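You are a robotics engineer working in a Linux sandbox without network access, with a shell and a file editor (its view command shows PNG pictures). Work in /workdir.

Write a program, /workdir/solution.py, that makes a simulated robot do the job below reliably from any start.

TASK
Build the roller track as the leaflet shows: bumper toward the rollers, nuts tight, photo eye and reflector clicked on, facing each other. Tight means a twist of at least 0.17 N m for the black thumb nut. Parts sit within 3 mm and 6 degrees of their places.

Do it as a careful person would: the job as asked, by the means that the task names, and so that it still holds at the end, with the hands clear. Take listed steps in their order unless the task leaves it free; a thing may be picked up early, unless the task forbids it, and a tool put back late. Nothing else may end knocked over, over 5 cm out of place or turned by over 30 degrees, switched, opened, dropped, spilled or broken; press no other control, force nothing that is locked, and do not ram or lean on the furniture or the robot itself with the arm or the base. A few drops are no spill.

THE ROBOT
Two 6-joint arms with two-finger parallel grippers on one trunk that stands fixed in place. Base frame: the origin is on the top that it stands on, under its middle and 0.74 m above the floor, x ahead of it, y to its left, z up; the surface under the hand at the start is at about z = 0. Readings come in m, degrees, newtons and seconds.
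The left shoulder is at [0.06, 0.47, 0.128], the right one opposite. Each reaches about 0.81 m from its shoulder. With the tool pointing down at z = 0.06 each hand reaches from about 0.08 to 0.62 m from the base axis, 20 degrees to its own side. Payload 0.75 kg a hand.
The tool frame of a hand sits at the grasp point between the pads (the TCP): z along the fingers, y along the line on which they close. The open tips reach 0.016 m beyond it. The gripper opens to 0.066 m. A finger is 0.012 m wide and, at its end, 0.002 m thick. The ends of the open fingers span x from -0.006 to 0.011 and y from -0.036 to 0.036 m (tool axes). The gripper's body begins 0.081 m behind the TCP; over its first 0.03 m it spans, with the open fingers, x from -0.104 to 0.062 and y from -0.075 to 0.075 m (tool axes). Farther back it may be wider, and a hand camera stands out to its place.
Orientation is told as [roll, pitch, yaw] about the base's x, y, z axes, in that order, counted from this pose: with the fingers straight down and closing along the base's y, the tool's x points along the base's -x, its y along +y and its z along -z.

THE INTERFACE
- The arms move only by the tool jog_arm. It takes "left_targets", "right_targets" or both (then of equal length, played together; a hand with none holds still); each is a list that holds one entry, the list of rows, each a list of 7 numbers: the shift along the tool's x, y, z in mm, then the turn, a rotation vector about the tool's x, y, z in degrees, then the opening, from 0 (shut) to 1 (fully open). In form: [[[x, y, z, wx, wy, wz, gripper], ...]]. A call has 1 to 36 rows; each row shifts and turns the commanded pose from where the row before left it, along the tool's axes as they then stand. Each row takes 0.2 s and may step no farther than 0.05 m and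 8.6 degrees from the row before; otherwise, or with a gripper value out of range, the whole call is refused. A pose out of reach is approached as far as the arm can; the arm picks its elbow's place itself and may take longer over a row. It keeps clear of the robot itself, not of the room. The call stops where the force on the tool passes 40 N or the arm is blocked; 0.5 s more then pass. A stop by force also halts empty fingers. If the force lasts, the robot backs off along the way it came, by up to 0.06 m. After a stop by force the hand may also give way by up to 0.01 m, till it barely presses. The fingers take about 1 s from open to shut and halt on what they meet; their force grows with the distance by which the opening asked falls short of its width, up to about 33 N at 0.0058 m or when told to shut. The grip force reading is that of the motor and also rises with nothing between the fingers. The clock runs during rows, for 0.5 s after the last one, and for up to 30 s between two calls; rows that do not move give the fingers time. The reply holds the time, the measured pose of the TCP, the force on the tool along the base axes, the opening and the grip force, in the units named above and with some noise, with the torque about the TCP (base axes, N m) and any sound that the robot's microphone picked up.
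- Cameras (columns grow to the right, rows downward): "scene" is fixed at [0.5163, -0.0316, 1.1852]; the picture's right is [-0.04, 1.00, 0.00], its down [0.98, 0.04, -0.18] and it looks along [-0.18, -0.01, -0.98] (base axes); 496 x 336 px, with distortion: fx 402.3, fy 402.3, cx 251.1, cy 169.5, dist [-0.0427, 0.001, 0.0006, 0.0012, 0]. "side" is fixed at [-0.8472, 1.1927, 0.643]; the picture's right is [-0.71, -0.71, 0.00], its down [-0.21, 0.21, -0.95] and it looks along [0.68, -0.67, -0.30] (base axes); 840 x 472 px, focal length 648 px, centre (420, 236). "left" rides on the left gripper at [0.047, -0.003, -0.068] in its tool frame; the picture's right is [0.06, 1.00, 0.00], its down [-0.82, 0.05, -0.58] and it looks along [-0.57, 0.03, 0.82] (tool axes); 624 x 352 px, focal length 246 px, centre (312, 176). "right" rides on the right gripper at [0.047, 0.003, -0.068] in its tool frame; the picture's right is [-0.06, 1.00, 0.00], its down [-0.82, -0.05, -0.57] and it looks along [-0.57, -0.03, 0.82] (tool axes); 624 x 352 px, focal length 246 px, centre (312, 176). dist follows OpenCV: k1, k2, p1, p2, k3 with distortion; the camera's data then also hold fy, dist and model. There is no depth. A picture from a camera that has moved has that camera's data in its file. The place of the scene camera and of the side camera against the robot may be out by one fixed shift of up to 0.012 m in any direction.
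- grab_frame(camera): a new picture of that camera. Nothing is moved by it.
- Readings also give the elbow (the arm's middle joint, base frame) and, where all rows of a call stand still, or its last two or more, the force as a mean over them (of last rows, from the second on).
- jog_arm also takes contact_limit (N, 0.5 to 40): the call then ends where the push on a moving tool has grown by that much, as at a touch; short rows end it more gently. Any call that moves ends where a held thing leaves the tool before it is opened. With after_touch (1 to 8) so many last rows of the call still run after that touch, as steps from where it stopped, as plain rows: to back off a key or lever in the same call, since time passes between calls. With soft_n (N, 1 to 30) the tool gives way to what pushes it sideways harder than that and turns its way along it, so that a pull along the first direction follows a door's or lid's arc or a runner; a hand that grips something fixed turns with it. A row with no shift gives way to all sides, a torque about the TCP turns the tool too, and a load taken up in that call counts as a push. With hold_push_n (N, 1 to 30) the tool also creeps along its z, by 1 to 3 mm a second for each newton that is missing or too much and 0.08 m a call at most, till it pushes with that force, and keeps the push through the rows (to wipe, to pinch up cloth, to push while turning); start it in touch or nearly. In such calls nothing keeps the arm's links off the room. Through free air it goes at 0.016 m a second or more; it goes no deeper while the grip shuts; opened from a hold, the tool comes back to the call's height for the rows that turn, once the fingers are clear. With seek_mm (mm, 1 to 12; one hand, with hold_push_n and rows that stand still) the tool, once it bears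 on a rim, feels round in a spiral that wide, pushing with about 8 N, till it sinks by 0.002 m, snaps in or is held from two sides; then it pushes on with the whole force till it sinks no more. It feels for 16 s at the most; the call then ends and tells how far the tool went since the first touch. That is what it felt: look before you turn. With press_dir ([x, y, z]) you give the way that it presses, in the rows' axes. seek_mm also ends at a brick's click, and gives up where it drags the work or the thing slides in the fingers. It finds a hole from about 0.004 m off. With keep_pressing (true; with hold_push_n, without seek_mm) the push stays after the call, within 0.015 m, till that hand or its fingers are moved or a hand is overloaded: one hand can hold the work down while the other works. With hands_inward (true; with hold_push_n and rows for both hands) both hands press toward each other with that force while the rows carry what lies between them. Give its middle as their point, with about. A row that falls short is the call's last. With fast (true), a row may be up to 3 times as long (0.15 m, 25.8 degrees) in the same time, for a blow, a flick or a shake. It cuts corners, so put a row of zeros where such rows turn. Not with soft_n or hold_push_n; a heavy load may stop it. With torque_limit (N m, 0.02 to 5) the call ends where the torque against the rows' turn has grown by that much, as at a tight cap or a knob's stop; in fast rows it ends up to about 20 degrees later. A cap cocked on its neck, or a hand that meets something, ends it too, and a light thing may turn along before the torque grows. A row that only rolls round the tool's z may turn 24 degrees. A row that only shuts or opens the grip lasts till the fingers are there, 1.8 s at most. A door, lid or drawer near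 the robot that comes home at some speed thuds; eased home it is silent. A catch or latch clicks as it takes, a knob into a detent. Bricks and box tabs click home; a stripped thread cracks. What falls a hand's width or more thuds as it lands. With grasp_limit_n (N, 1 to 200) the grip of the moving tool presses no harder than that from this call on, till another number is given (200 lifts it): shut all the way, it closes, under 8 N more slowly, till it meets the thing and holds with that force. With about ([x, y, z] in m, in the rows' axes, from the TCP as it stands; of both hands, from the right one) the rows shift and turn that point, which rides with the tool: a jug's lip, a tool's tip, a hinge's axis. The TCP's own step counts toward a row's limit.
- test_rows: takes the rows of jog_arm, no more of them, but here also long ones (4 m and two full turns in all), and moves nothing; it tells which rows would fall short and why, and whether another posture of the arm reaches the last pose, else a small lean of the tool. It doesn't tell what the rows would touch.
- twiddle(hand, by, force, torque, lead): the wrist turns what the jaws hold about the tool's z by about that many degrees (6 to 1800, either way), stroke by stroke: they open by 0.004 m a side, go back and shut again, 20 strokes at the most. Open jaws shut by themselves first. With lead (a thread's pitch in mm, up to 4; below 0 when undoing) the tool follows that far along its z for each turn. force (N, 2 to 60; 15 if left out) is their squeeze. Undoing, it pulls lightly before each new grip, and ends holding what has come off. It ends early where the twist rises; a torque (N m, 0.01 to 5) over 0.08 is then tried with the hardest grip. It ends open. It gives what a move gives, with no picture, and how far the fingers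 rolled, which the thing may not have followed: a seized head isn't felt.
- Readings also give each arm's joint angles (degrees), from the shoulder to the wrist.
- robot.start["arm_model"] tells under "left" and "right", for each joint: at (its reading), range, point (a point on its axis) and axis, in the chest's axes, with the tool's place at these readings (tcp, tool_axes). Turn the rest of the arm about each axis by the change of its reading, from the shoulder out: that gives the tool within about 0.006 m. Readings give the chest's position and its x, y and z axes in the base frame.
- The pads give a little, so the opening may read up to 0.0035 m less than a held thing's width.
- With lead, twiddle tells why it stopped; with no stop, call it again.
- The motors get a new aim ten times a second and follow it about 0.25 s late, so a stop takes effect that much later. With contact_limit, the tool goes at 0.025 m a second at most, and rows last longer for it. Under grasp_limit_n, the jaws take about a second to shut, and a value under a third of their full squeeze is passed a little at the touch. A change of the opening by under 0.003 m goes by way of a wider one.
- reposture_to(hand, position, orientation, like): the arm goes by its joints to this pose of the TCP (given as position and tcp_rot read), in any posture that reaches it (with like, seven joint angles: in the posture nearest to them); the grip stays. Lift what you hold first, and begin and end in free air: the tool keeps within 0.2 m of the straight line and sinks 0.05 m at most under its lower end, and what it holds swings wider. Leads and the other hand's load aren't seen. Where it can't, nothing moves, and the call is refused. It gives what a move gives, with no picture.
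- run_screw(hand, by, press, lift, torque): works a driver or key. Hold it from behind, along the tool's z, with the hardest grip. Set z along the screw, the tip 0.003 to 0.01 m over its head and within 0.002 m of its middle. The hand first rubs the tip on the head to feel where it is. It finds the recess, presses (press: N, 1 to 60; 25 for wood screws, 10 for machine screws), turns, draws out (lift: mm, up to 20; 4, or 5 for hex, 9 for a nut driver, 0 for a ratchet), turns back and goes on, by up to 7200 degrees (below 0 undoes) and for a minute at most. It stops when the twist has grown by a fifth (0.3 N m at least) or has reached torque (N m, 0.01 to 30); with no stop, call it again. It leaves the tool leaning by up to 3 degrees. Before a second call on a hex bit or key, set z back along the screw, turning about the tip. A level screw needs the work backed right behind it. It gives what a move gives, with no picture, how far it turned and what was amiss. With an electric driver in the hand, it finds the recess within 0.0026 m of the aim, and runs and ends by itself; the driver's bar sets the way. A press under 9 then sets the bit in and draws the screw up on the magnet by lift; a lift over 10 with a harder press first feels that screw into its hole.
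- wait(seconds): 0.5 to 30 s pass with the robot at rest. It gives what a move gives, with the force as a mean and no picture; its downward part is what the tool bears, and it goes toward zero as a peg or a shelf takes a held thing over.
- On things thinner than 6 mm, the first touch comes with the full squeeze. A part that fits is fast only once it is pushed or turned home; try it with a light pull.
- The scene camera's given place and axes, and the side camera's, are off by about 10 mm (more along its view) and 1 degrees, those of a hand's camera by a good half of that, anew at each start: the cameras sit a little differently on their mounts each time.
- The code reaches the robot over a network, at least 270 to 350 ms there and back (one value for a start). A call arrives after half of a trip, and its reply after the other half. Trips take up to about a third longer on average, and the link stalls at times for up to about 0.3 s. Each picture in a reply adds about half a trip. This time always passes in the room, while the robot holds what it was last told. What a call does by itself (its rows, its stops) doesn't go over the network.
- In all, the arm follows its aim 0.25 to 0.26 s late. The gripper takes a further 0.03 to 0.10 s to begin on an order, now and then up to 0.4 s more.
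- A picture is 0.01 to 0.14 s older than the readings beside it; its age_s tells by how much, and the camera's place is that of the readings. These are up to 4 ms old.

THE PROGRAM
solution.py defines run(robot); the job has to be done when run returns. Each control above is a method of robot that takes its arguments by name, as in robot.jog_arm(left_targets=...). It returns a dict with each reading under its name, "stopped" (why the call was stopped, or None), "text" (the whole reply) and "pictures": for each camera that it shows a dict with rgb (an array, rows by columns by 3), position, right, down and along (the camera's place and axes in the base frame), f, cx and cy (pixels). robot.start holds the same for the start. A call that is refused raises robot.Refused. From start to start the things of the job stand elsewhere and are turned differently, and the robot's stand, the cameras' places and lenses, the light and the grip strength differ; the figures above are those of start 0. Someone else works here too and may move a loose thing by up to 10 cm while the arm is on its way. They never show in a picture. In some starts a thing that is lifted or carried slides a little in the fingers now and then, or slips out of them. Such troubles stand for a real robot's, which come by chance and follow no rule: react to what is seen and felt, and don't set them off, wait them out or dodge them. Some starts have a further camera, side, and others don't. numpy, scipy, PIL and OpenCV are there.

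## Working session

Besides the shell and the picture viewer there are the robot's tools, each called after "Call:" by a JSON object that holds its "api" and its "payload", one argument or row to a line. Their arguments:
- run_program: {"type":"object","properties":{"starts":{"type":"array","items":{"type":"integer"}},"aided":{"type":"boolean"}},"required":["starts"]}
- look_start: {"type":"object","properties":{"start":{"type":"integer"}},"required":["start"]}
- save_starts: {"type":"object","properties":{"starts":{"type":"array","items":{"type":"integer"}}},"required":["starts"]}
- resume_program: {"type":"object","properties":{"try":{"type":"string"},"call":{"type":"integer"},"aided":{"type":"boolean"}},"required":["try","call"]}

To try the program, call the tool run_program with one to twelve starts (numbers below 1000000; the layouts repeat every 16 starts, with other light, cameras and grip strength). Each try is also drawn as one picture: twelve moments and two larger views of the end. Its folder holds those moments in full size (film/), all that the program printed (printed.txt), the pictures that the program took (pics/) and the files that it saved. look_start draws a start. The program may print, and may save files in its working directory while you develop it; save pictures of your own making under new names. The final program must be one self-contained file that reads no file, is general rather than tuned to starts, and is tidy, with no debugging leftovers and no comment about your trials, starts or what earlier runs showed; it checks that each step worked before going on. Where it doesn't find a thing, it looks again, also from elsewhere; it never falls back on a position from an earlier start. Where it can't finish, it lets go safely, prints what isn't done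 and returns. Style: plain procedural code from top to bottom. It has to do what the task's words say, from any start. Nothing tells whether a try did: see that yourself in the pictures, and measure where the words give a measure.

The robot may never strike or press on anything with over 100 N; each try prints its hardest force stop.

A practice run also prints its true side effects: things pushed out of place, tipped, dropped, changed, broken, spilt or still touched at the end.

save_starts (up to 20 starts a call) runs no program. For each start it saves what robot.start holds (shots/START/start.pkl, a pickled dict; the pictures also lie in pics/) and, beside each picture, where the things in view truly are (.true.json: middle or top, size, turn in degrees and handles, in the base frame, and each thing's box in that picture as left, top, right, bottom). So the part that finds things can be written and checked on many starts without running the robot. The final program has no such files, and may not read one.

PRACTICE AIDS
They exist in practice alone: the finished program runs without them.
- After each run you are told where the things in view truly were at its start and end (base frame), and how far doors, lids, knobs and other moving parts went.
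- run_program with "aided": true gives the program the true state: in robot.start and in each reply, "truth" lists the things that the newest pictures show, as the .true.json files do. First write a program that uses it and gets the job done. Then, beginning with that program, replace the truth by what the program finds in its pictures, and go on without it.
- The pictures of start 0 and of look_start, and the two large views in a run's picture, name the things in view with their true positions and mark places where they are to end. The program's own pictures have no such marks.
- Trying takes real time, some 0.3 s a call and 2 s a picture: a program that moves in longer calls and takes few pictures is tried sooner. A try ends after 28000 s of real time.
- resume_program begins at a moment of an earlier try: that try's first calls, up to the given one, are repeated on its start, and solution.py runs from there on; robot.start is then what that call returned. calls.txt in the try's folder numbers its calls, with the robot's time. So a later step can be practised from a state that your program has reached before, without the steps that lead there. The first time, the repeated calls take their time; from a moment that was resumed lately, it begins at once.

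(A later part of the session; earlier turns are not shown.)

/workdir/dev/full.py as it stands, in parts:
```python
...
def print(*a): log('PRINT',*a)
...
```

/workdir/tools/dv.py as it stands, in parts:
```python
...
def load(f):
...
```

```bash
cd /workdir && cat dev/hook.py dev/full.py tools/show.py tools/dv.py tools/mk.py tools/smoke.py dev/det.py dev/sv.py; ls runs | tail -20; du -sh runs; df -h /workdir
```

```text
import pickle,time,sys,traceback,os
np.set_printoptions(precision=2,suppress=True,linewidth=200)
_LOG=open('log.txt','w',buffering=1)
_S=dict(n=0,pics=0,t=0,cur=None)
_print=print
def log(*a): _print(f"[{_S['n']} {_S['t']:.0f}s]",*a,file=_LOG)
def down(x,y,z,yaw=0,pitch=0): return pose((x,y,z),(0,0,yaw))@pose(turn=(0,180+pitch,0))
def truth(name):
    return [t for t in world['truth'] if name in t['name']]
class _R:
    def __init__(s,r): s.r=r; s.start=r.start; s.Refused=r.Refused
    def __getattr__(s,k):
        f=getattr(s.r,k)
        def g(**a):
            if _S['t']>_S.get('limit',1e9): raise Exception('dev time limit')
            r=f(**a); _S['n']+=1; _S['t']=r.get('time',_S['t'])
            if 'truth' in r: world['truth']=r['truth']['things'] if isinstance(r['truth'],dict) else r['truth']
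            if k=='grab_frame':
                _flush(); _S['pics']+=1; p=r['pictures'][a['camera']]; _S['raw']=p
            elif k!='test_rows':
                h=a.get('hand') or ('left' if 'left_targets' in a else 'right')
                extra=[l for l in r['text'].split('\n') if not l.startswith(('left_','right_','time','chest')) and 'joints allow' not in l]
                if extra or _S.get('verbose'): log('  >',k,{x:v for x,v in a.items() if 'targets' not in x},'F',r[h+'_ft_force'],'M',r[h+'_moment'],'open',r[h+'_opening'],r[h+'_gripper_force'],' / '.join(extra))
            return r
        return g
def _flush():
    c=_S['cur']
    if c: pickle.dump(c,open(f"p{c['no']:03d}.pkl",'wb'))
    _S['cur']=None
_look0=look
def look(hand):
    pic=_look0(hand); _S['cur']=dict(no=_S['pics'],call=_S['n'],raw=_S['raw'],hand=hand,pose=pic['pose'],mount=arms[hand]['mount'],opening=arms[hand]['opening'],fits=[]); return pic
_hunt0=hunt
def hunt(pic,shape,T,spread,others=(),**k):
    t=time.process_time(); f=_hunt0(pic,shape,T,spread,others,**k)
    name=([n for n,v in globals().items() if v is shape]+['BED'])[0]
    if _S['cur']: _S['cur']['fits'].append(dict(name=name,prior=inv(pic['pose'])@T,view=inv(pic['pose'])@f['pose'],spread=spread,match=f['match'],others=[(carry(inv(pic['pose']),c),p@pic['pose']) for c,p in others] if name=='ROLLER' else ()))
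    log(f"  p{_S['pics']} {name} m{f['match']:.2f} n{f['count']}",unstep(inv(T)@f['pose']),'sd',np.sqrt(np.diag(np.linalg.inv(f['told']+1e-4*np.eye(6)))).round(1),f"{time.process_time()-t:.1f}s"); return f
def checkpoint(name):
    pickle.dump((arms,{k:v for k,v in world.items() if k!='robot'},_S['n']),open(f'ck_{name}.pkl','wb')); log('CHECKPOINT',name)
def restore(robot,f):
    a,w,n=pickle.load(open('/workdir/runs/'+f,'rb')); arms.update(a); world.update(w,robot=robot); _S['n']=n
def dev(f):
    def run(robot):
        t=robot.start.get('truth')
        if t: world['truth']=t['things'] if isinstance(t,dict) else t
        try: f(_R(robot))
        except Exception: log(traceback.format_exc()); _print(traceback.format_exc()[-150:])
        _flush()
    return run
def view(hand,target,d,yaw,lean):
    T=down(0,0,0,yaw,35-lean); T[:3,3]=np.array(target)-T[:3,:3]@(MOUNT[hand][:3,3]+MOUNT[hand][:3,2]*d); return T
def tpose(t,dz=0): return pose(np.array(t['centre'])*1000+[0,0,dz],(0,0,t['yaw']))
def wspread(T,mm,deg):
    R=T[:3,:3].T; S=np.zeros((6,6)); S[:3,:3]=R*mm; S[3:,3:]=R*deg; return S

_hold0=hold_at
def hold_at(hand,T,mm=0.6,high=2.0,tries=6,point=(0,0,0)):
    e=[]; ok=False
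    for k in range(tries+1):
        off=carry(tool(hand),np.reshape(point,(-1,3)))-carry(T,np.reshape(point,(-1,3))); e.append(off[norm(off[:,:2]).argmax()].round(1))
        if norm(off[:,:2]).max()<mm and np.abs(off[:,2]).max()<high: ok=True; break
        if k<tries: follow(hand,[T])
    log('  hold_at',ok,*e); return ok
_S['limit']=2300
def print(*a): log('PRINT',*a)
_persist=persist
def persist(what,*a):
    log('=====',what,f'cpu {time.process_time():.0f}'); r=_persist(what,*a); _S['step']=_S.get('step',0)+1; checkpoint(f"{_S['step']:02d}"); return r
run=dev(run)
# show.py rundir scale cols nos... -> v/a.png  (red: fit, green: prior with -p; -n no overlay)
exec(open('/workdir/tools/dv.py').read())
A=[a for a in sys.argv[1:] if not a.startswith('-')]; d=glob.glob('/workdir/runs/'+A[0]+'*')[0]; s=float(A[1]); c=int(A[2]); ims=[]
for no in A[3:]:
    no,*crop=no.split(':')
    r=pickle.load(open(f'{d}/p{int(no):03d}.pkl','rb')); p=prepare(r['raw']); p['pose']=np.eye(4)
    if 'mount' in r: p['fingers']=moved(fingers(r['opening']),inv(r['mount']))['solids']
    it=[(globals()[f['name']],f['view'],(255,0,0) if f['match']>.36 else (255,0,255)) for f in r['fits']]
    if '-p' in sys.argv: it=[(globals()[f['name']],f['prior'],(0,255,0)) for f in r['fits']]+it
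    if '-n' in sys.argv: it=[]
    z=float(crop[2]) if crop else s; im=draw(p,it,z)
    if crop:
        w,h=int(624*s),int(352*s); u=int(np.clip(float(crop[0])*z-w/2,0,im.shape[1]-w)); v=int(np.clip(float(crop[1])*z-h/2,0,im.shape[0]-h)); im=im[v:v+h,u:u+w].copy()
    ims.append(label(im,f"{no} c{r['call']} "+' '.join(f"{f['name'][:3]}{f['match']:.2f}" for f in r['fits'][:6])))
sheet('/workdir/v/a.png',ims,c)
import os; os.environ['OPENBLAS_NUM_THREADS']='1'
import glob,pickle,sys,time,json
import numpy as np, cv2
np.set_printoptions(precision=2,suppress=True,linewidth=170)
for _f in sorted(glob.glob('/workdir/src/*.py')): exec(compile(open(_f).read(),_f,'exec'))
def draw(pic,items,s=2,gamma=0.7,others=()):
    im=cv2.resize((255*(pic['rgb']/255.)**gamma).astype(np.uint8),None,fx=s,fy=s,interpolation=cv2.INTER_CUBIC)
    for it in items:
        shape,T=it[:2]; col=it[2] if len(it)>2 else (255,0,0)
        f=outline(pic,shape,T,others)
        if len(f)==0: continue
        for p in project(pic,carry(inv(pic['pose'])@T,f[:,:3])):
            cv2.circle(im,tuple(int(v) for v in ((p+.5)*s-.5)*16),int(8*max(1,s/2)),col,-1,cv2.LINE_AA,4)
    return im
def label(im,t): cv2.putText(im,str(t),(4,14),0,0.5,(255,255,0),1); return im
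def sheet(f,ims,c):
    h=max(i.shape[0] for i in ims); w=max(i.shape[1] for i in ims)
    W=np.zeros((h*((len(ims)+c-1)//c),w*c,3),np.uint8)
    for k,i in enumerate(ims): W[k//c*h:k//c*h+i.shape[0],k%c*w:k%c*w+i.shape[1]]=i
    cv2.imwrite(f,W[:,:,::-1])
MOUNT0={h:frame(np.array([s*.0600,.9982,0]),np.array([-.574,s*.0345,.818]),[47,-s*3,-68]) for h,s in(('left',1),('right',-1))}
def rpy(a): return Rotation.from_euler('xyz',a,degrees=True).as_matrix()@np.diag([-1.,1,-1])
def stpose(st,h):
    T=np.eye(4); T[:3,:3]=rpy(st[h+'_tcp_rot']); T[:3,3]=np.array(st[h+'_position'])*1000; return T
def load(f):
    L=pickle.load(open(f,'rb')); P=[]; M={}
    for l in L:
        p=prepare(l['pic']); p.update(cam=l['cam'],tag=l['tag'],st=l['st'],truth=l.get('truth')); P.append(p)
        h=l['cam']
        if h in MOUNT0:
            p['opening']=l['st'][h+'_opening']*1000
            if h not in M:
                p['pose']=MOUNT0[h]
                b=max((track(p,finger_edges(p['opening']),pose((0,0,z)),np.diag([4,3,3,.4,.4,.4])) for z in(-10,-5,0,5,10)),key=lambda f:f['match'])
                M[h]=inv(b['pose'])@MOUNT0[h]; print(h,'mount',unstep(b['pose']),b['match'])
            p['mount']=M[h]; p['tool']=p['read']@inv(MOUNT0[h]); p['pose']=p['tool']@M[h]
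            p['fingers']=moved(fingers(p['opening']),inv(M[h]))['solids']
    return P
def wspread(T,centre,mm,deg):
    "spread in shape frame for world-axis shifts and turns about centre"
    R=T[:3,:3].T; c=carry(inv(T),centre); S=np.zeros((6,6)); S[:3,:3]=R*mm; S[3:,3:]=R*deg; S[:3,3:]=np.radians(np.cross(c,S[3:,3:].T)).T; return S
def shapefit(make,P0,pics,Ts,fixed=(),iters=4,reach=(3,2,2,1.5,1.5,1.5),others=None,sig=3):
    "joint fit of shape parameters and per-picture poses"
    p=dict(P0); K=[k for k in p if k not in fixed]; Ts=list(Ts)
    for it in range(iters):
        S=make(p); dS=[make(dict(p,**{k:p[k]+.002})) for k in K]
        H=np.zeros((len(K)+6*len(pics),)*2); g=np.zeros(len(H)); ms=[]
        for j,pic in enumerate(pics):
            f=outline(pic,S,Ts[j],others[j] if others else (),gap=1.5); px,n,mv=linearise(pic,Ts[j],f); way,cl=nearest_edges(pic,px,n,reach[it]); Jp=np.einsum('ni,nij->nj',n,mv)
            eye=carry(inv(Ts[j]),pic['pose'][:3,3])
            def allpts(S):
                o=[np.vstack(S['edges'])[:,:6]]
                for a,b,r in S['tubes']:
                    ax=unit(b-a); out=eye-a-ax*((eye-a)@ax); near=min(.9,r/norm(out))
                    for s in(-1,1):
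                        rim=r*(near*unit(out)+s*np.sqrt(1-near**2)*np.cross(ax,unit(out))); o.append(edge(a+rim,b+rim,Z,Z)['edges'][0][:,:6])
                return np.vstack(o)
            A=allpts(S); from scipy.spatial import cKDTree; idx=cKDTree(A).query(f)[1]
            J=np.zeros((len(f),len(H))); J[:,len(K)+6*j:][:,:6]=Jp
            for k,s in enumerate(dS):
                B=allpts(s)
                if len(B)==len(A): J[:,k]=((B-A)[idx,:3]*Jp[:,:3]).sum(1)/.002
            w=cl/(1+(way/(.4*reach[it]))**2)**2; H+=(J.T*w)@J; g+=(J.T*w)@way; ms.append(np.mean(cl*np.exp(-(way/.8)**2)))
        H[range(len(K)),range(len(K))]+=1/sig**2; H+=np.eye(len(H))*1e-3
        d=np.linalg.solve(H,g)
        for k,v in zip(K,d): p[k]+=v
        Ts=[T@step(v) for T,v in zip(Ts,d[len(K):].reshape(-1,6))]
    sd=np.sqrt(np.diag(np.linalg.inv(H)))
    print(' '.join(f'{k}={p[k]:.2f}({s:.2f})' for k,s in zip(K,sd)),np.array(ms))
    return p,Ts
def loadp(run,no):
    d=glob.glob('/workdir/runs/'+run+'*')[0]; r=pickle.load(open(f'{d}/p{int(no):03d}.pkl','rb')); p=prepare(r['raw']); p['no']=no; p['rec']=r
    if 'mount' in r: p.update(pose=r['pose'],hand=r['hand'],fingers=moved(fingers(r['opening']),inv(r['mount']))['solids'])
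    return p
def ray(p,u,v): return p['pose'][:3,:3]@np.r_[(np.array([u,v])-p['centre'])/p['f'],1]
def ground(p,u,v,z=0): r=ray(p,u,v); o=p['pose'][:3,3]; return o+r*(z-o[2])/r[2]
def tri(*obs):
    A=np.zeros((3,3)); b=np.zeros(3)
    for p,u,v in obs: r=unit(ray(p,u,v)); M=np.eye(3)-np.outer(r,r); A+=M; b+=M@p['pose'][:3,3]
    return np.linalg.solve(A,b)
def log(*a): pass
# mk.py experiment.py : solution.py = src/* + dev/hook.py + experiment
import glob,sys
s=''.join(open(f).read() for f in sorted(glob.glob('/workdir/src/*.py')))
if len(sys.argv)>1: s+='\n\n'+open('/workdir/dev/hook.py').read()+'\n\n'+''.join(open(f).read() for f in sys.argv[1:])
compile(s,'solution.py','exec'); open('/workdir/solution.py','w').write(s)
# runs solution.py for a few calls on a stub robot, to catch slips in the wrappers
import os,pickle,runpy,numpy as np
os.environ['OPENBLAS_NUM_THREADS']='1'
os.makedirs('/tmp/smoke_start0',exist_ok=True); os.chdir('/tmp/smoke_start0')
st=pickle.load(open('/workdir/shots/0/start.pkl','rb')); st.pop('truth',None)
class R:
    start=st; n=0
    class Refused(Exception): pass
    def jog_arm(s,**a):
        s.n+=1
        if s.n>6: raise SystemExit('smoke ok')
        return dict(st,stopped=None,text='')
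    def grab_frame(s,camera): return dict(pictures=st['pictures'],text='',time=1)
runpy.run_path('/workdir/solution.py')['run'](R())
exec(open('/workdir/dev/sv.py').read())
def log(*a): O.append(a[1][:5]+' '+' '.join(a[2:][-4:]).replace('0.','.'))
for s in sys.argv[1:]:
    P,D=loadsv(s); t=time.process_time(); world.update(things=[],misses=[],bare=False); O=[]; take_stock(P)
    print(s,f'{time.process_time()-t:.0f}s',[n for n in KINDS if missing(n)],', '.join(O),flush=True)
    pickle.dump(world['things'],open(f'/tmp/things{s}.pkl','wb'))
exec(open('/workdir/tools/dv.py').read())
def loadsv(s):
    d=glob.glob(f'/workdir/runs/0[12]*_start{s}/survey.pkl')[-1]; D=pickle.load(open(d,'rb')); a,w,n=pickle.load(open(d.replace('survey.pkl','ck_survey.pkl'),'rb')); arms.update(a); world.update(w)
    P=[]
    for p in D['pics']:
        q=prepare(dict(rgb=p['rgb'],f=p['f'],cx=p['centre'][0]+.5,cy=p['centre'][1]+.5,right=[1,0,0],along=[0,0,1],position=[0,0,0])); q.update(p); P.append(q)
    return P,D
018_start28
018_start29
018_start31
018_start32
018_start36
018_start37
018_start39
018_start41
019_start48
019_start49
019_start50
019_start51
019_start52
019_start53
020_start48
020_start49
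020_start50
020_start51
020_start52
020_start53
1.7G	runs
Filesystem      Size  Used Avail Use% Mounted on
/dev/vda        252G  3.2G   79G   4% /
```

```bash
cd /workdir && /usr/bin/time -v python dev/det.py 28 2>&1 | egrep "^28|Maximum res|User time|System time"; cat runs/020_start51/log.txt | cut -c1-210 | sed -n '/fit the steel/,$p' | head -120
```

```text
[120 261s] ===== fit the steel roller cpu 238
[120 261s] PLAN steel roller right 0.24697860837976515 False False [ 379.9  -463.65   14.99] lean 4.135892474909103 x 16.8000000000064
[122 266s]   p44 ROLLER m0.51 n188 [ 1.44 -0.96 -1.03 -0.    1.84 -0.16] sd [ 0.4  0.1  0.9 99.9  0.7  0.1] 0.1s
[122 266s] hold 0.0 36
[124 271s]   hold_at True [ 1.1  1.1 -0.1] [ 0.2  1.3 -0.3]
[125 272s] at grip [ 0.02  0.73 -0.63 -0.1  -0.03 -0.01]
[126 274s] closed 18.9 20
[128 276s]   p45 ROLLER m0.62 n159 [ 2.15 -0.04  0.81 -0.01 -1.38 -0.1 ] sd [ 0.1  0.1  0.3 99.9  0.3  0.1] 0.1s
[128 276s]   p45 ROLLER m0.63 n160 [ 2.21 -0.03  1.   -0.02 -1.54 -0.1 ] sd [ 0.1  0.1  0.3 88.3  0.3  0.1] 0.1s
[128 276s] place 0.22498774239106442 36 lean 30.14237311587867
[130 283s]   p46 ROLLER m0.55 n158 [-0.57  0.16  0.25  0.   -0.61 -0.04] sd [ 0.2  0.1  0.3 99.4  0.3  0.1] 0.1s
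[130 283s]   p46 BED m0.34 n496 [ 0.34 -0.04  0.42 -0.16 -0.01  0.07] sd [0.6 0.2 1.5 0.3 0.7 0.1] 0.0s
[131 283s]   p47 ROLLER m0.55 n165 [ 0.04 -0.    0.05  0.   -0.09 -0.  ] sd [ 0.2  0.1  0.3 97.7  0.3  0.1] 0.1s
[131 283s]   p47 BED m0.39 n503 [0.15 0.47 0.35 0.06 0.04 0.22] sd [0.5 0.1 1.1 0.2 0.6 0.1] 0.4s
[133 287s]   p48 ROLLER m0.50 n158 [ 0.56 -0.07 -0.4   0.    0.71 -0.06] sd [ 0.2  0.1  0.4 99.8  0.3  0.1] 0.1s
[133 287s]   p48 BED m0.32 n204 [ 0.3  -0.23 -0.04  0.04 -0.03 -0.09] sd [0.4 0.2 0.9 0.3 0.4 0.1] 0.0s
[135 291s]   hold_at True [-0.2 -2.7  2. ] [ 0.1 -1.2  0. ] [-0.   0.2  0.8]
[135 291s] hover True [ 0.11 -0.03 15.67 -0.22 -0.03 15.77]
[137 292s]   p49 ROLLER m0.57 n153 [-0.73  0.05 -0.2   0.   -1.49 -0.09] sd [ 0.2  0.1  0.3 98.5  0.3  0.1] 0.1s
[137 292s]   p49 BED m0.37 n222 [-0.06 -0.41 -0.16  0.1   0.06 -0.07] sd [0.3 0.2 0.7 0.2 0.3 0.1] 0.0s
[137 292s] down [-0.41  0.28  6.83 -0.16  0.34 10.46]
[139 301s]   p50 ROLLER m0.60 n153 [ 0.26  0.35 -0.81  0.04 -3.93 -1.03] sd [ 0.2  0.1  0.3 99.2  0.2  0.1] 0.1s
[139 301s]   p50 BED m0.40 n238 [-0.05  0.03 -0.14  0.03  0.04 -0.02] sd [0.3 0.2 0.5 0.2 0.3 0.1] 0.0s
[139 301s] wiggled [-0.34 -0.65  1.24  0.56 -0.28 11.12]
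[141 304s]   p51 ROLLER m0.61 n158 [ 0.09  0.01 -0.    0.   -0.16  0.  ] sd [ 0.2  0.1  0.3 99.3  0.2  0.1] 0.1s
[141 304s]   p51 BED m0.39 n225 [-0.07  0.03  0.12  0.02  0.02 -0.06] sd [0.3 0.2 0.7 0.2 0.3 0.1] 0.0s
[146 311s]   hold_at False [-0.1 -1.3  0.7] [ 0.3  0.5 -4.1] [-0.2 -0.3 -4.5] [-0.3 -0.7 -4.1] [ 0.7 -1.3 -1.6] [-0.6  3.4 12. ]
[146 311s] hover False [-3.43 -0.65 27.01 -2.95 -0.65 26.44]
[148 314s]   p52 ROLLER m0.58 n152 [-0.15 -0.18  0.39 -0.05  1.3   0.48] sd [ 0.2  0.1  0.3 98.6  0.3  0.1] 0.1s
[148 314s]   p52 BED m0.36 n205 [-0.02 -0.15 -0.07  0.01  0.03  0.02] sd [0.3 0.2 0.5 0.2 0.3 0.1] 0.0s
[148 314s] down [ 0.57  0.41 13.94 -0.59  0.46 10.57]
[150 323s]   p53 ROLLER m0.57 n161 [ 0.06 -0.01 -0.06  0.   -0.5   0.08] sd [ 0.2  0.1  0.3 99.5  0.3  0.1] 0.1s
[150 323s]   p53 BED m0.38 n198 [-0.08 -0.14  0.01 -0.02  0.05 -0.  ] sd [0.3 0.2 0.6 0.2 0.2 0.1] 0.0s
[150 323s] wiggled [-0.76  0.45 11.62 -0.26  0.46 12.3 ]
[152 326s]   p54 ROLLER m0.65 n158 [ 0.17 -0.11  0.44 -0.   -0.02  0.1 ] sd [ 0.1  0.1  0.3 98.8  0.2  0.1] 0.1s
[152 326s]   p54 BED m0.37 n183 [ 0.2   0.26  0.09  0.03 -0.02 -0.05] sd [0.4 0.3 1.  0.3 0.4 0.1] 0.0s
[157 333s]   hold_at False [ 0.3  0.6 10.9] [1.  0.7 9.7] [0.3 1.3 6. ] [-0.4  0.3 -4.2] [-1.  -1.  -5.3] [-0.  -0.7 -4.1]
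[157 333s] hover False [ 0.51 -0.03 10.72  0.72 -0.03 10.89]
[159 334s]   p55 ROLLER m0.59 n154 [-0.12  0.08 -0.79  0.01 -1.43 -0.06] sd [ 0.2  0.1  0.3 99.8  0.2  0.1] 0.1s
[159 334s]   p55 BED m0.37 n220 [-0.13 -0.2  -0.04  0.04 -0.02  0.02] sd [0.3 0.2 0.5 0.2 0.3 0.1] 0.0s
[159 334s] down [-0.36  0.32  7.92  0.16  0.35 10.81]
[161 343s]   p56 ROLLER m0.56 n149 [-0.02  0.23 -1.25  0.07 -3.98 -0.63] sd [ 0.2  0.1  0.3 99.9  0.2  0.1] 0.1s
[161 343s]   p56 BED m0.30 n260 [-0.2   0.14  0.13 -0.02  0.01 -0.01] sd [0.3 0.3 0.6 0.3 0.3 0.1] 0.0s
[161 343s] wiggled [-0.47 -0.18  2.15  0.69  0.13 11.06]
[162 346s] PRINT fit the steel roller: the steel roller does not go in
[164 350s] PLAN steel roller right 0.244444444445327 False False [312.03 115.91 114.75] lean 29.294796510916193 x 16.8000000000064
[164 350s] place 0.4144552901449645 30 lean 32.30779802901454
[166 352s]   p57 ROLLER m0.60 n151 [ 0.06 -0.14 -0.08 -0.03 -0.38  0.31] sd [ 0.2  0.1  0.2 99.7  0.2  0.1] 0.1s
[166 352s]   p57 BED m0.33 n239 [ 0.35 -0.26  0.16 -0.02 -0.06 -0.1 ] sd [0.5 0.4 1.  0.4 0.5 0.2] 0.1s
[167 352s]   p58 ROLLER m0.61 n156 [-0.06  0.01 -0.08 -0.    0.05  0.01] sd [ 0.2  0.1  0.2 99.3  0.2  0.1] 0.1s
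[167 352s]   p58 BED m0.35 n224 [ 0.51 -0.23  0.19  0.02 -0.09 -0.1 ] sd [0.5 0.4 1.  0.5 0.3 0.1] 0.3s
[169 360s]   p59 BED m0.25 n729 [ 1.35  3.64 -3.   -0.35  0.03  0.37] sd [ 1.8  4.9 13.2  2.5  3.9  1.2] 0.1s
[169 360s]   p59 BED m0.29 n750 [-1.93 -2.54  0.85  0.3   0.03 -0.37] sd [ 1.6  3.8 10.5  2.4  2.5  0.8] 0.0s
[169 360s]   p59 BED m0.24 n737 [-7.71  2.27 -0.27 -0.2  -0.04 -0.08] sd [ 3.2  5.4 15.   2.8  2.9  0.9] 0.0s
[169 360s]   p59 BED m0.25 n746 [-16.54  -1.36  -2.62   0.24   0.08  -0.14] sd [ 2.7  5.  13.9  2.8  3.1  0.9] 0.0s
[169 360s]   p59 BED m0.22 n742 [-15.8    2.67  -0.09  -0.32  -0.01  -0.07] sd [ 2.3  5.3 15.1  2.8  3.6  1. ] 0.0s
[169 360s]   p59 BED m0.29 n744 [32.7  -4.19 -0.16  0.3   0.14 -0.95] sd [ 1.5  4.  10.7  2.3  2.7  0.8] 0.1s
[171 365s]   p60 BED m0.40 n1588 [ 8.23  0.54 -0.27  0.22 -0.   -0.15] sd [0.3 0.4 0.8 0.6 0.3 0.2] 0.3s
[171 365s]   p60 BED m0.53 n1535 [-8.27 -0.63 -0.03 -0.44  0.12 -0.06] sd [0.3 0.3 0.5 0.4 0.2 0.1] 0.2s
[171 365s]   p60 BED m0.34 n1545 [12.87  0.61 -0.3   0.31  0.02 -0.11] sd [0.5 0.4 0.9 0.7 0.4 0.2] 0.3s
[171 365s]   p60 BED m0.37 n1443 [-12.85  -0.63  -0.32  -0.3   -0.01  -0.14] sd [0.5 0.4 0.9 0.7 0.4 0.2] 0.2s
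[171 365s]   p60 BED m0.40 n1593 [-30.01   0.53  -0.31   0.18   0.01  -0.16] sd [0.3 0.4 0.8 0.6 0.3 0.2] 0.3s
[171 365s]   p60 BED m0.53 n1529 [30.02 -0.64 -0.04 -0.4   0.11 -0.07] sd [0.3 0.3 0.5 0.4 0.2 0.1] 0.3s
[171 365s]   p60 BED m0.53 n1536 [ 0.05  0.14 -0.27 -0.08  0.03 -0.05] sd [0.3 0.3 0.5 0.4 0.2 0.1] 0.7s
[171 365s] PRINT fit the steel roller: the bed is not where it was
[172 370s] PLAN steel roller right 0.1333333333342159 False False [ 262.86 -470.18  252.16] lean 12.298503941677835 x 16.8000000000064
[172 370s] place 0.40391765666229784 30 lean 32.326347952666815
[175 379s]   p61 ROLLER m0.64 n151 [ 0.21 -0.13 -1.66 -0.01 -4.39  0.5 ] sd [ 0.2  0.1  0.2 98.4  0.2  0.1] 0.1s
[175 379s]   p61 BED m0.36 n453 [-0.92 -0.74  0.16 -0.11 -0.01  0.05] sd [0.5 0.3 1.1 0.2 0.5 0.2] 0.0s
[177 382s]   p62 ROLLER m0.58 n135 [ 0.19  0.02  0.09 -0.   -0.26  0.04] sd [ 0.3  0.1  0.3 99.2  0.2  0.1] 0.1s
[177 382s]   p62 BED m0.32 n261 [ 0.41 -0.41  0.36 -0.14 -0.   -0.09] sd [0.3 0.2 0.5 0.1 0.3 0.1] 0.0s
[178 384s]   hold_at True [-2.2 -0.3 -0. ] [-0.2  0.5 -0.8]
[178 384s] hover True [-0.45 -0.2  14.16 -0.36 -0.2  14.29]
[180 386s]   p63 ROLLER m0.61 n132 [-0.26 -0.02 -0.29  0.   -0.38 -0.01] sd [ 0.2  0.1  0.3 97.3  0.2  0.1] 0.1s
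[180 386s]   p63 BED m0.32 n249 [ 0.47 -0.2   0.05 -0.01  0.02 -0.1 ] sd [0.2 0.2 0.4 0.2 0.2 0.1] 0.0s
[180 386s] down [-1.5   0.48 10.1  -1.51  0.48 10.3 ]
[182 395s]   p64 ROLLER m0.62 n135 [-0.28  0.18 -0.1   0.09 -1.75 -0.53] sd [ 0.3  0.1  0.3 99.9  0.2  0.1] 0.1s
[182 395s]   p64 BED m0.35 n276 [ 0.3   0.02  0.03 -0.06  0.04 -0.12] sd [0.2 0.2 0.4 0.1 0.2 0.1] 0.0s
[182 395s] wiggled [-0.08  0.57  6.42 -0.78  0.65 10.9 ]
[184 398s]   p65 ROLLER m0.63 n135 [ 0.25 -0.01 -0.22 -0.    0.43 -0.01] sd [ 0.3  0.1  0.3 98.6  0.2  0.1] 0.1s
[184 398s]   p65 BED m0.33 n263 [ 0.09 -0.76  0.36 -0.07 -0.12 -0.33] sd [0.3 0.2 0.5 0.1 0.3 0.1] 0.0s
[189 405s]   hold_at False [ 0.6 -2.4 -6.6] [ 0.8 -0.5 -4.5] [ 0.1 -0.4 -2.5] [0.1 1.7 8.5] [1.4 1.9 8.1] [1.  0.3 4.3]
[189 405s] hover False [ 0.25  1.   19.6  -0.35  1.   19.3 ]
[191 407s]   p66 ROLLER m0.59 n133 [ 0.05 -0.01  0.36 -0.01 -0.84  0.15] sd [ 0.2  0.1  0.3 97.9  0.2  0.1] 0.1s
[191 407s]   p66 BED m0.33 n261 [-0.01 -0.82  0.43 -0.07 -0.11 -0.32] sd [0.3 0.2 0.5 0.1 0.3 0.1] 0.1s
[191 407s] down [-0.64  0.15 10.01 -0.77  0.16 11.16]
[193 416s]   p67 ROLLER m0.53 n133 [ 0.08 -0.04 -0.53 -0.   -0.32  0.04] sd [ 0.3  0.1  0.3 98.4  0.3  0.1] 0.1s
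[193 416s]   p67 BED m0.34 n286 [ 0.12 -0.76  0.6  -0.11 -0.05 -0.19] sd [0.3 0.2 0.4 0.1 0.2 0.1] 0.2s
[193 416s] wiggled [-1.23 -1.33 10.02 -1.36 -1.33 10.58]
[195 419s]   p68 ROLLER m0.57 n139 [-0.02 -0.02  0.36 -0.01 -0.58  0.08] sd [  0.2   0.1   0.2 100.    0.2   0.1] 0.1s
[195 419s]   p68 BED m0.35 n257 [ 0.06 -1.04  0.43 -0.12 -0.08 -0.3 ] sd [0.3 0.2 0.5 0.1 0.3 0.1] 0.2s
[198 424s]   hold_at True [-2.1  0.6  1.5] [-1.5  0.9  2.8] [-0.9  0.3  1.4] [ 0.3 -0.2  0.4]
[198 424s] hover True [ 0.19  0.29 15.36  0.03  0.29 15.36]
[200 426s]   p69 ROLLER m0.51 n131 [-0.09 -0.02 -0.89 -0.   -0.78  0.05] sd [ 0.3  0.1  0.3 98.7  0.2  0.1] 0.1s
[200 426s]   p69 BED m0.35 n272 [ 0.35 -0.1  -0.01  0.06  0.03 -0.11] sd [0.2 0.2 0.4 0.1 0.2 0.1] 0.2s
[200 426s] down [-0.96  0.5   9.1  -1.47  0.51 10.27]
[202 434s]   p70 ROLLER m0.51 n136 [-0.03  0.02  0.32  0.02 -1.02 -0.06] sd [  0.3   0.1   0.3 100.    0.2   0.1] 0.1s
[202 434s]   p70 BED m0.36 n286 [ 0.46 -0.4   0.2  -0.05 -0.03 -0.18] sd [0.2 0.2 0.4 0.1 0.2 0.1] 0.2s
[202 434s] wiggled [-1.28 -0.54  9.2  -0.51 -0.53 11.07]
[203 437s] PRINT fit the steel roller: the steel roller does not go in
[205 442s] PLAN steel roller right 3.464952555904983 False False [312.32 120.07 116.61] lean 30.05394522689893 x 16.8000000000064
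[205 442s] place 0.6761580263037207 36 lean 26.490568067782593
[207 444s]   p71 ROLLER m0.58 n142 [-0.02 -0.08 -0.65 -0.    0.34  0.01] sd [ 0.2  0.1  0.2 93.1  0.2  0.1] 0.1s
[207 444s]   p71 BED m0.47 n377 [ 0.96 -0.   -0.37 -0.08 -0.08 -0.13] sd [0.2 0.4 0.4 0.3 0.2 0.1] 0.1s
[209 447s]   p72 ROLLER m0.60 n143 [ 0.06  0.06  0.21 -0.    0.06  0.01] sd [ 0.2  0.1  0.2 87.5  0.2  0.1] 0.1s
[209 447s]   p72 BED m0.33 n204 [-0.15 -0.3  -0.17  0.09  0.03  0.02] sd [0.2 0.4 0.5 0.2 0.2 0.1] 0.0s
[210 450s]   hold_at True [ 1.3 -1.8  4.1] [0.1 0.3 1.5]
[210 450s] hover True [-0.28  0.05 16.48 -0.09  0.05 16.44]
[212 451s]   p73 ROLLER m0.60 n154 [-0.45 -0.06 -0.36 -0.01 -1.88  0.16] sd [ 0.2  0.1  0.2 99.   0.2  0.1] 0.1s
[212 451s]   p73 BED m0.36 n273 [-0.69 -0.8  -0.38 -0.02 -0.04 -0.04] sd [0.2 0.2 0.5 0.1 0.2 0.1] 0.0s
[212 451s] down [-0.52  0.66  6.37 -0.23  0.72 10.38]
[214 460s]   p74 ROLLER m0.49 n162 [-0.39  0.15 -1.34  0.12 -4.65 -0.5 ] sd [ 0.3  0.1  0.2 76.8  0.2  0.1] 0.1s
[214 460s]   p74 ROLLER m0.52 n160 [ 0.32  0.14 -1.1   0.23 -4.76 -0.52] sd [ 0.3  0.1  0.2 34.8  0.2  0.1] 0.2s
[214 460s]   p74 BED m0.29 n316 [-0.01  0.33  0.4   0.04 -0.01  0.02] sd [0.2 0.2 0.4 0.1 0.2 0.1] 0.0s
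[214 460s] wiggled [-0.52 -0.87  1.55  0.44 -0.43 12.12]
[216 463s]   p75 ROLLER m0.49 n160 [-0.95  0.01 -0.1  -0.01 -0.02  0.03] sd [ 0.2  0.1  0.2 57.1  0.2  0.1] 0.1s
[216 463s]   p75 BED m0.32 n288 [-0.14  0.09  0.4   0.05 -0.03 -0.17] sd [0.2 0.3 0.5 0.2 0.2 0.1] 0.0s
[221 470s]   hold_at False [ 0.4 -1.3  2.5] [ 0.5 -0.6 -3.8] [-1.  -1.7 -3.2] [-1.1 -0.9 -2.2] [-0.8  1.1  0.1] [-0.5 -0.6 -2.4]
[221 470s] hover False [ 0.59 -0.54 12.57  0.56 -0.54 12.52]
[223 472s]   p76 ROLLER m0.51 n157 [ 0.44 -0.06 -0.45 -0.01 -0.93  0.1 ] sd [ 0.3  0.1  0.2 94.7  0.2  0.1] 0.1s
```

```bash
cd /workdir && python tools/show.py 020_start51 1.6 2 48 49 50 63 64 74; ls /usr/bin/time
```

```text
ls: cannot access '/usr/bin/time': No such file or directory
```

View /workdir/v/a.png

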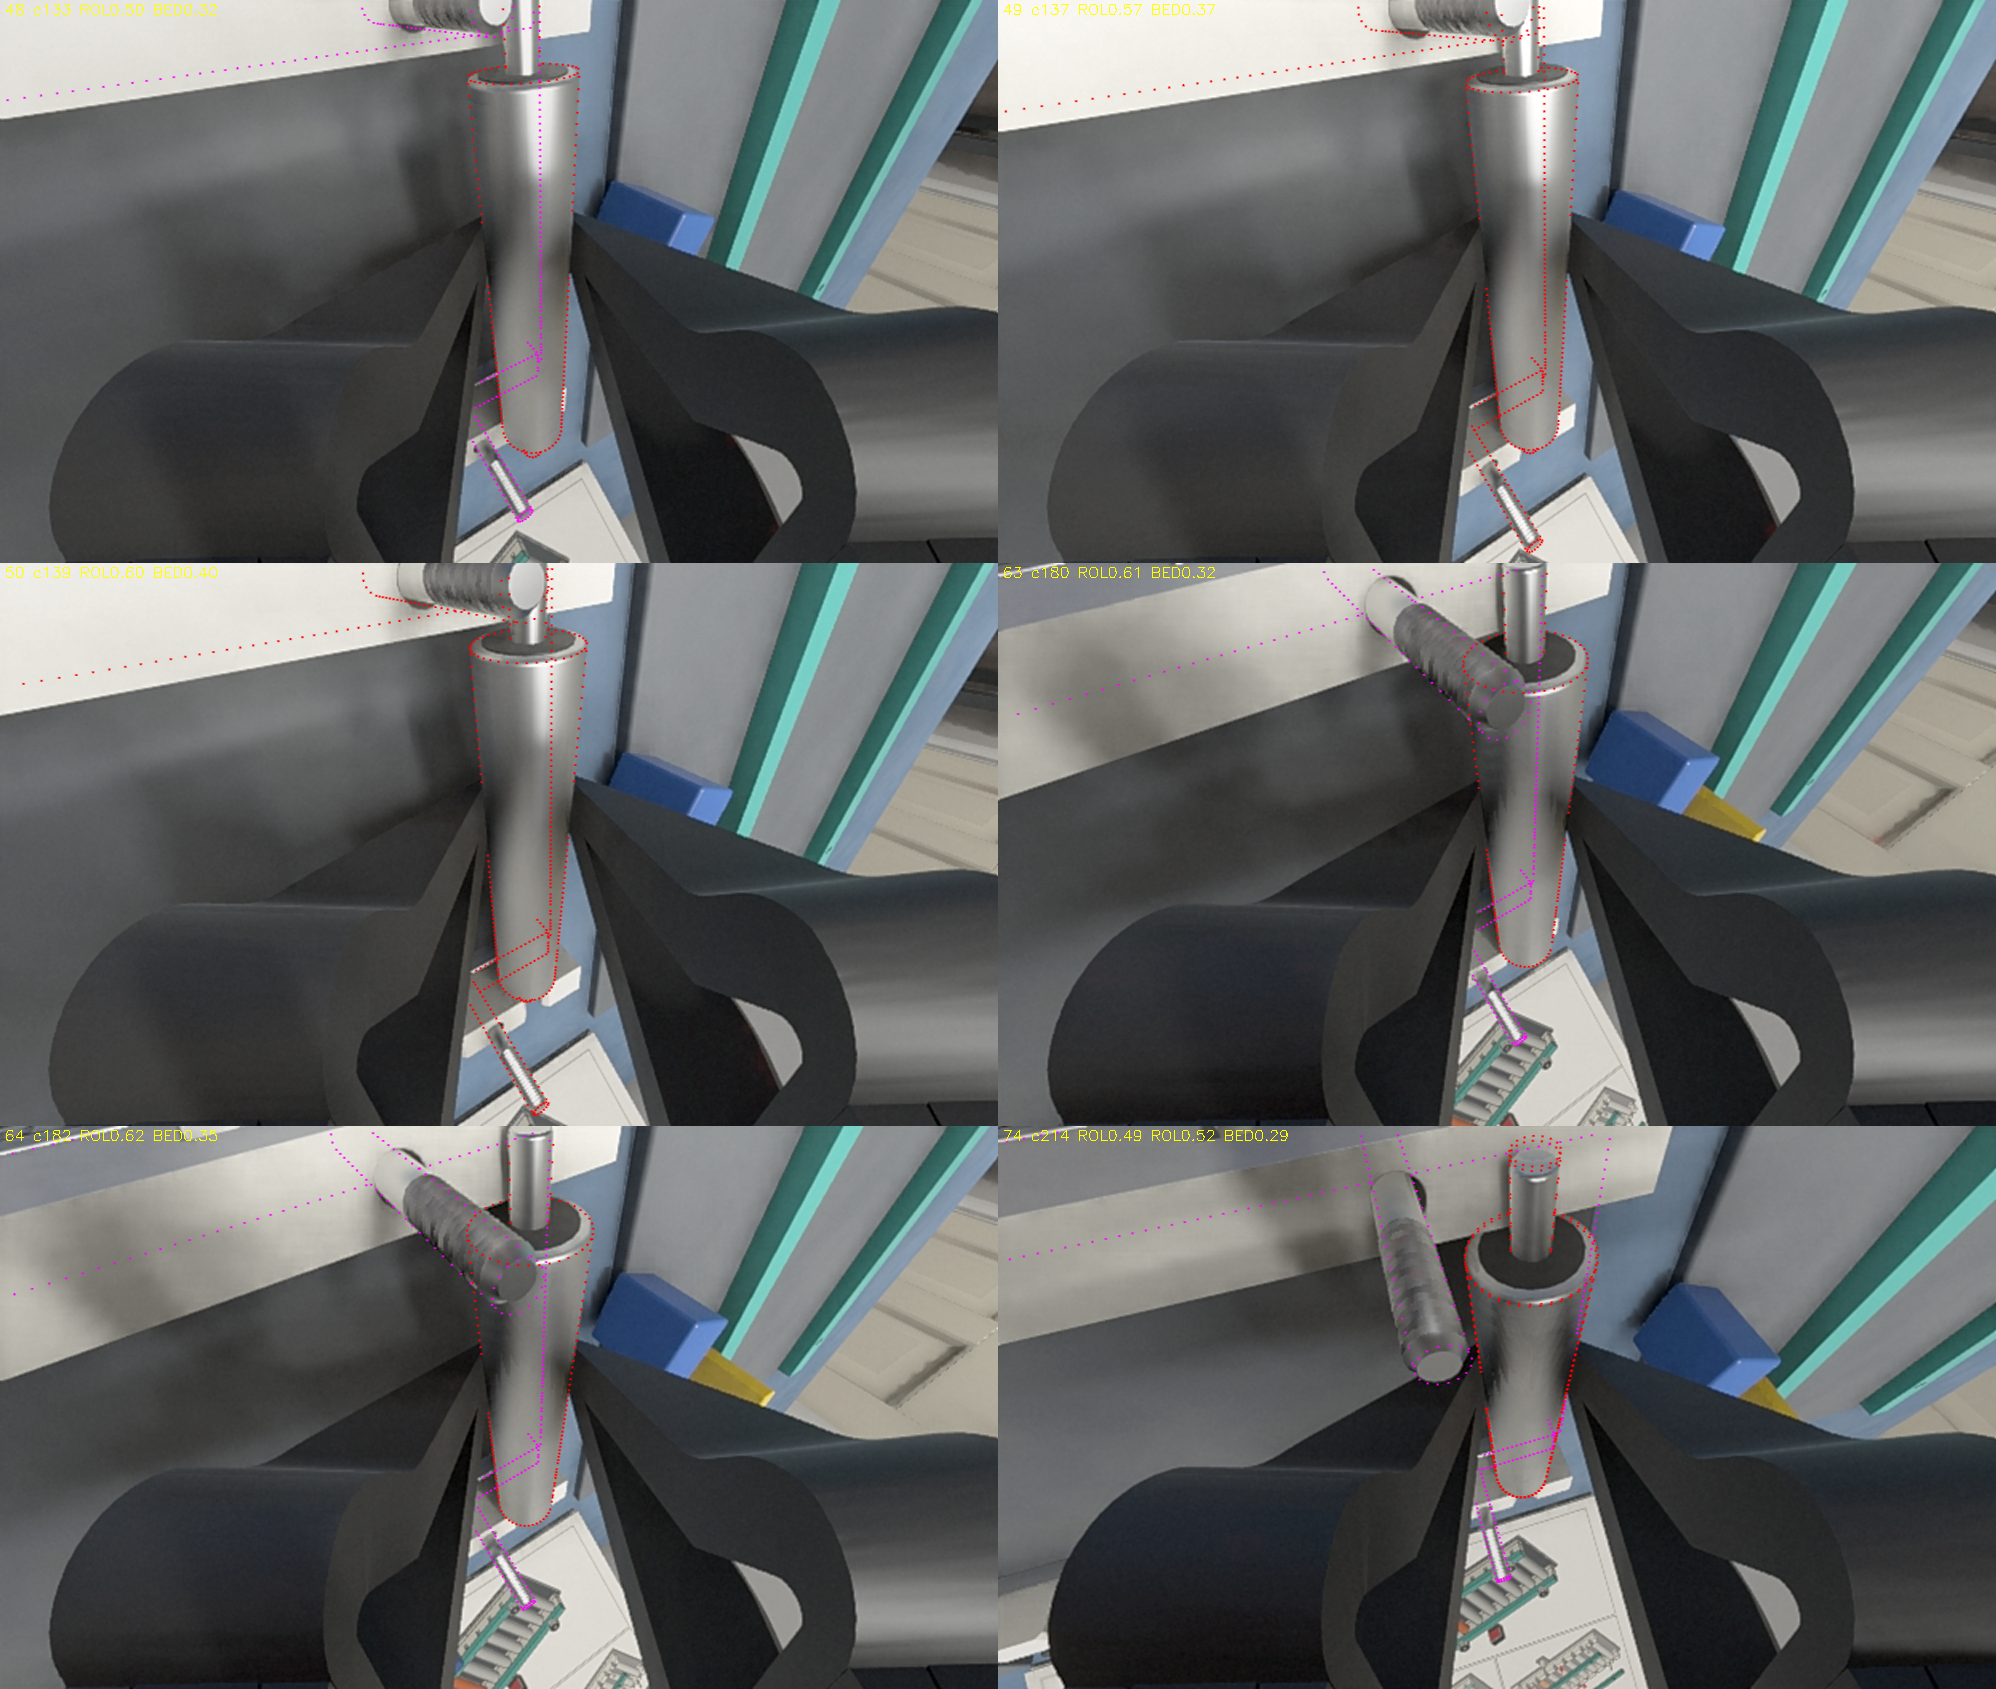

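```bash
cd /workdir && cat runs/020_start51/log.txt | cut -c1-190 | sed -n '/stock rail/,/fit the steel/p' | head -80
```

```text
[61 133s]   stock rail 0.77 0.62 0.04 0.01
[61 133s]   stock strip 0.65 0.61 0.15 0.10
[61 133s]   stock end stop 0.53 0.08 0.08
[61 133s]   stock orange roller 0.45 0.40 0.05 0.05
[61 133s]   stock steel roller 0.34 0.34 0.33 0.31 0.31 0.21 0.09 0.07
[61 133s]   stock photo eye 0.48
[61 133s]   stock nut 0.69 0.69 0.66 0.65 0.63 0.62
[61 133s]   stock reflector 0.44 0.19 0.19
[61 133s] PLAN strip left 0.6550939464297588 False False [380.93 342.29  17.68] lean 0.5071006344175112 x -31.8000000000064
[64 140s]   p29 STRIP m0.79 n435 [ 0.02 -1.37 -0.49  0.1   0.07  0.04] sd [0.3 0.4 0.4 1.1 0.2 0.1] 0.1s
[64 140s] hold 0.0 30
[66 144s]   hold_at True [ 0.8 -1.6 -0.8] [ 0.4 -1.2 -0.9]
[67 146s] at grip [-0.42 -0.98  0.38 -0.05  0.25  0.07]
[68 148s] closed 13.5 14
[70 151s]   p30 STRIP m0.77 n314 [ 0.6   0.2  -0.47  0.23 -0.02  0.31] sd [0.1 0.3 0.2 0.9 0.1 0.1] 0.1s
[70 151s] place 0.5137772506518863 30 lean 0.24873839923083438
[72 157s]   p31 STRIP m0.74 n313 [-0.05  0.02  0.06  0.09  0.07  0.01] sd [0.1 0.3 0.2 0.9 0.1 0.1] 0.1s
[72 157s]   p31 BED m0.60 n488 [-0.16  0.32 -0.46  0.1   0.01  0.07] sd [0.2 0.1 0.3 0.3 0.2 0.1] 0.0s
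[74 160s]   p32 STRIP m0.76 n314 [-0.    0.03 -0.01  0.05  0.   -0.01] sd [0.1 0.3 0.2 1.  0.1 0.1] 0.1s
[74 160s]   p32 BED m0.62 n291 [-0.03 -0.09 -0.22  0.08 -0.01 -0.01] sd [1.  1.  1.3 0.4 0.6 0.5] 0.0s
[79 168s]   hold_at False [-0.7  0.3  1.8] [ 0.2  0.3 -2.7] [-0.7 -1.1 -3.4] [-0.3  0.7 -4.9] [-0.6  0.5 -2.2] [-0.2  0.4 -2.4]
[79 168s] hover False [-0.35 -0.14 50.52 -0.35 -0.22 49.64]
[81 169s]   p33 STRIP m0.75 n313 [-0.    0.01  0.    0.03  0.02  0.01] sd [0.1 0.3 0.2 1.  0.1 0.1] 0.1s
[81 169s]   p33 BED m0.68 n251 [ 0.22  0.02 -0.19  0.04 -0.04  0.04] sd [0.9 0.9 1.  0.3 0.4 0.4] 0.0s
[81 169s] down [-1.14 -0.27 40.63 -1.14 -0.22 40.63]
[82 174s] seated 2 [0.28 1.13 3.22 0.28 1.42 3.59] [1.4 0.3 4.5]
[85 178s]   p34 BED m0.61 n949 [-0.29  0.81  0.42 -0.13  0.05 -0.09] sd [0.3 0.1 0.3 0.2 0.2 0.1] 0.1s
[85 178s]   p34 STRIP m0.78 n367 [ 0.05  0.04 -0.08 -0.37 -0.02  0.01] sd [0.4 0.4 0.6 1.2 0.3 0.1] 0.0s
[85 178s] result [ 0.05  0.02 -0.11  0.05  0.07 -0.05] [-0.37 -0.02  0.01]
[85 178s] CHECKPOINT 02
[85 178s] ===== fit the strip cpu 235
[85 178s] PLAN strip left 4.736531574833101 True False [314.01 500.46   9.69] lean 30.514765720243457 x 27.22871870790034
[87 185s]   p35 STRIP m0.86 n225 [-0.39 -0.71  0.75 -0.03  0.17  0.09] sd [ 1.   0.1  1.3 16.9  1.1  0.1] 0.1s
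[87 185s] hold 0.0 30
[89 189s]   hold_at True [ 1.7 -2.3 -0.9] [ 0.4 -0.9 -0.6]
[90 191s] at grip [-1.16 -1.1   0.22  0.2  -0.23  0.21]
[91 192s] closed 13.5 14
[93 194s]   p36 STRIP m0.64 n120 [ 0.07  0.17  0.19  0.06 -0.33 -0.32] sd [100.    0.9   4.   99.9   0.9   0.1] 0.1s
[95 204s]   p37 STRIP m0.65 n120 [-0.   -0.06  0.57 -0.01  0.01  0.04] sd [100.    0.9   3.9  99.9   0.9   0.1] 0.1s
[98 212s]   p38 STRIP m0.38 n328 [ 1.88  0.56  3.49  0.61  0.88 -0.04] sd [0.5 0.5 1.8 1.4 0.8 0.1] 0.1s
[99 215s]   hold_at True [ 1.  -0.5  0.1]
[100 216s] at grip [-0.13 -0.37  0.6  -0.04 -0.03  0.1 ]
[101 218s] closed 13.5 14
[106 232s]   p39 STRIP m0.36 n255 [-0.29  0.17 -1.9   0.45  0.23 -0.04] sd [0.4 0.5 1.  1.5 0.8 0.1] 0.1s
[106 232s]   p39 STRIP m0.38 n258 [-0.51  0.39 -2.36  1.17  0.38 -0.06] sd [0.4 0.3 0.9 1.  0.7 0.1] 0.1s
[106 232s] place 1.030496832422474 24 lean 30.09103875446959
[108 241s]   p40 STRIP m0.41 n253 [ 0.37  0.22  0.66  0.53 -0.31  0.03] sd [0.3 0.4 0.8 1.2 0.6 0.1] 0.1s
[108 241s]   p40 STRIP m0.43 n249 [ 0.53  0.43  0.85  1.07 -0.33  0.05] sd [0.3 0.3 0.8 0.9 0.6 0.1] 0.2s
[108 241s]   p40 BED m0.53 n681 [ 0.58 -0.83 -0.62 -0.14 -0.06 -0.04] sd [0.2 0.3 0.7 0.5 0.3 0.1] 0.0s
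[110 244s]   p41 STRIP m0.44 n244 [ 0.49  0.26  0.72  0.52 -0.07  0.  ] sd [0.3 0.4 0.8 1.2 0.6 0.1] 0.1s
[110 244s]   p41 STRIP m0.45 n243 [ 0.63  0.43  0.92  1.02 -0.07 -0.01] sd [0.3 0.3 0.8 0.9 0.6 0.1] 0.1s
[110 244s]   p41 BED m0.63 n580 [-0.03  1.13 -0.15  0.08 -0.01  0.04] sd [0.2 0.2 0.4 0.4 0.2 0.1] 0.1s
[114 250s]   hold_at True [-1.3  0.3  3. ] [ 1.2 -0.3 -0.2] [ 0.9 -0.2 -0.3] [ 0.6 -0.2 -0.5] [ 0.1 -0.   0.2]
[114 250s] hover True [ 0.   -0.04 52.26  0.    0.12 52.16]
[116 252s]   p42 STRIP m0.46 n248 [-0.09  0.05 -0.3   0.38  0.09 -0.01] sd [0.3 0.3 0.8 0.8 0.6 0.1] 0.1s
[116 252s]   p42 BED m0.63 n496 [ 0.06 -0.19  0.01  0.08  0.01 -0.02] sd [0.2 0.2 0.5 0.5 0.2 0.1] 0.0s
[116 252s] down [-0.62 -0.81 40.83 -0.62 -1.22 41.88]
[117 256s] seated 2 [-2.26 -0.44  1.47 -2.25 -0.79  3.7 ] [ 0.2 -1.  10.8]
[120 261s]   p43 BED m0.48 n1169 [-0.1  -0.42  0.3   0.05  0.03 -0.06] sd [0.2 0.2 0.4 0.3 0.2 0.1] 0.1s
[120 261s]   p43 STRIP m0.43 n377 [1.03 0.31 1.35 0.35 0.19 0.15] sd [0.6 0.4 1.9 1.3 0.9 0.1] 0.0s
[120 261s] result [-1.04 -0.03  1.71 -1.03 -0.59  1.  ] [0.35 0.19 0.15]
[120 261s] CHECKPOINT 03
[120 261s] ===== fit the steel roller cpu 238
```

```bash
cd /workdir && python tools/show.py 020_start51 1.3 2 35 36 38 43 && cp v/a.png v/b.png && python - <<'E'
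import json,glob
for s in (3,2,4,5):
    t=json.load(open(glob.glob(f'/workdir/shots/{s}/pics/*scene*.true.json')[0]))
    th=t['things'] if isinstance(t,dict) else t
    print(s,[ (x['name'],x.get('centre'),x.get('size'),{k:v for k,v in x.items() if k not in('name','centre','size','box')}) for x in th if 'strip' in x['name']])
E
```

```text
3 [('white bearing strip', [0.383, 0.34, 0.018], [0.285, 0.014, 0.02], {'yaw': 178.0, 'tilt': 0, 'foot_top_z': [0.008, 0.028]}), ('white bearing strip', [0.318, 0.499, 0.01], [0.285, 0.014, 0.02], {'yaw': -8.0, 'tilt': 0, 'foot_top_z': [0.0, 0.02]})]
2 [('white bearing strip', [0.302, 0.363, 0.018], [0.285, 0.014, 0.02], {'yaw': 0.0, 'tilt': 0, 'foot_top_z': [0.008, 0.028]}), ('white bearing strip', [0.302, 0.318, 0.018], [0.285, 0.014, 0.02], {'yaw': 0.0, 'tilt': 0, 'foot_top_z': [0.008, 0.028]})]
4 [('white bearing strip', [0.306, 0.251, 0.018], [0.285, 0.014, 0.02], {'yaw': -1.0, 'tilt': 0, 'foot_top_z': [0.008, 0.028]}), ('white bearing strip', [0.382, 0.438, 0.01], [0.285, 0.014, 0.02], {'yaw': 1.0, 'tilt': 0, 'foot_top_z': [0.0, 0.02]})]
5 [('white bearing strip', [0.351, 0.325, 0.018], [0.285, 0.014, 0.02], {'yaw': -3.0, 'tilt': 0, 'foot_top_z': [0.008, 0.028]}), ('white bearing strip', [0.349, 0.28, 0.018], [0.285, 0.014, 0.02], {'yaw': -3.0, 'tilt': 0, 'foot_top_z': [0.008, 0.028]})]
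```

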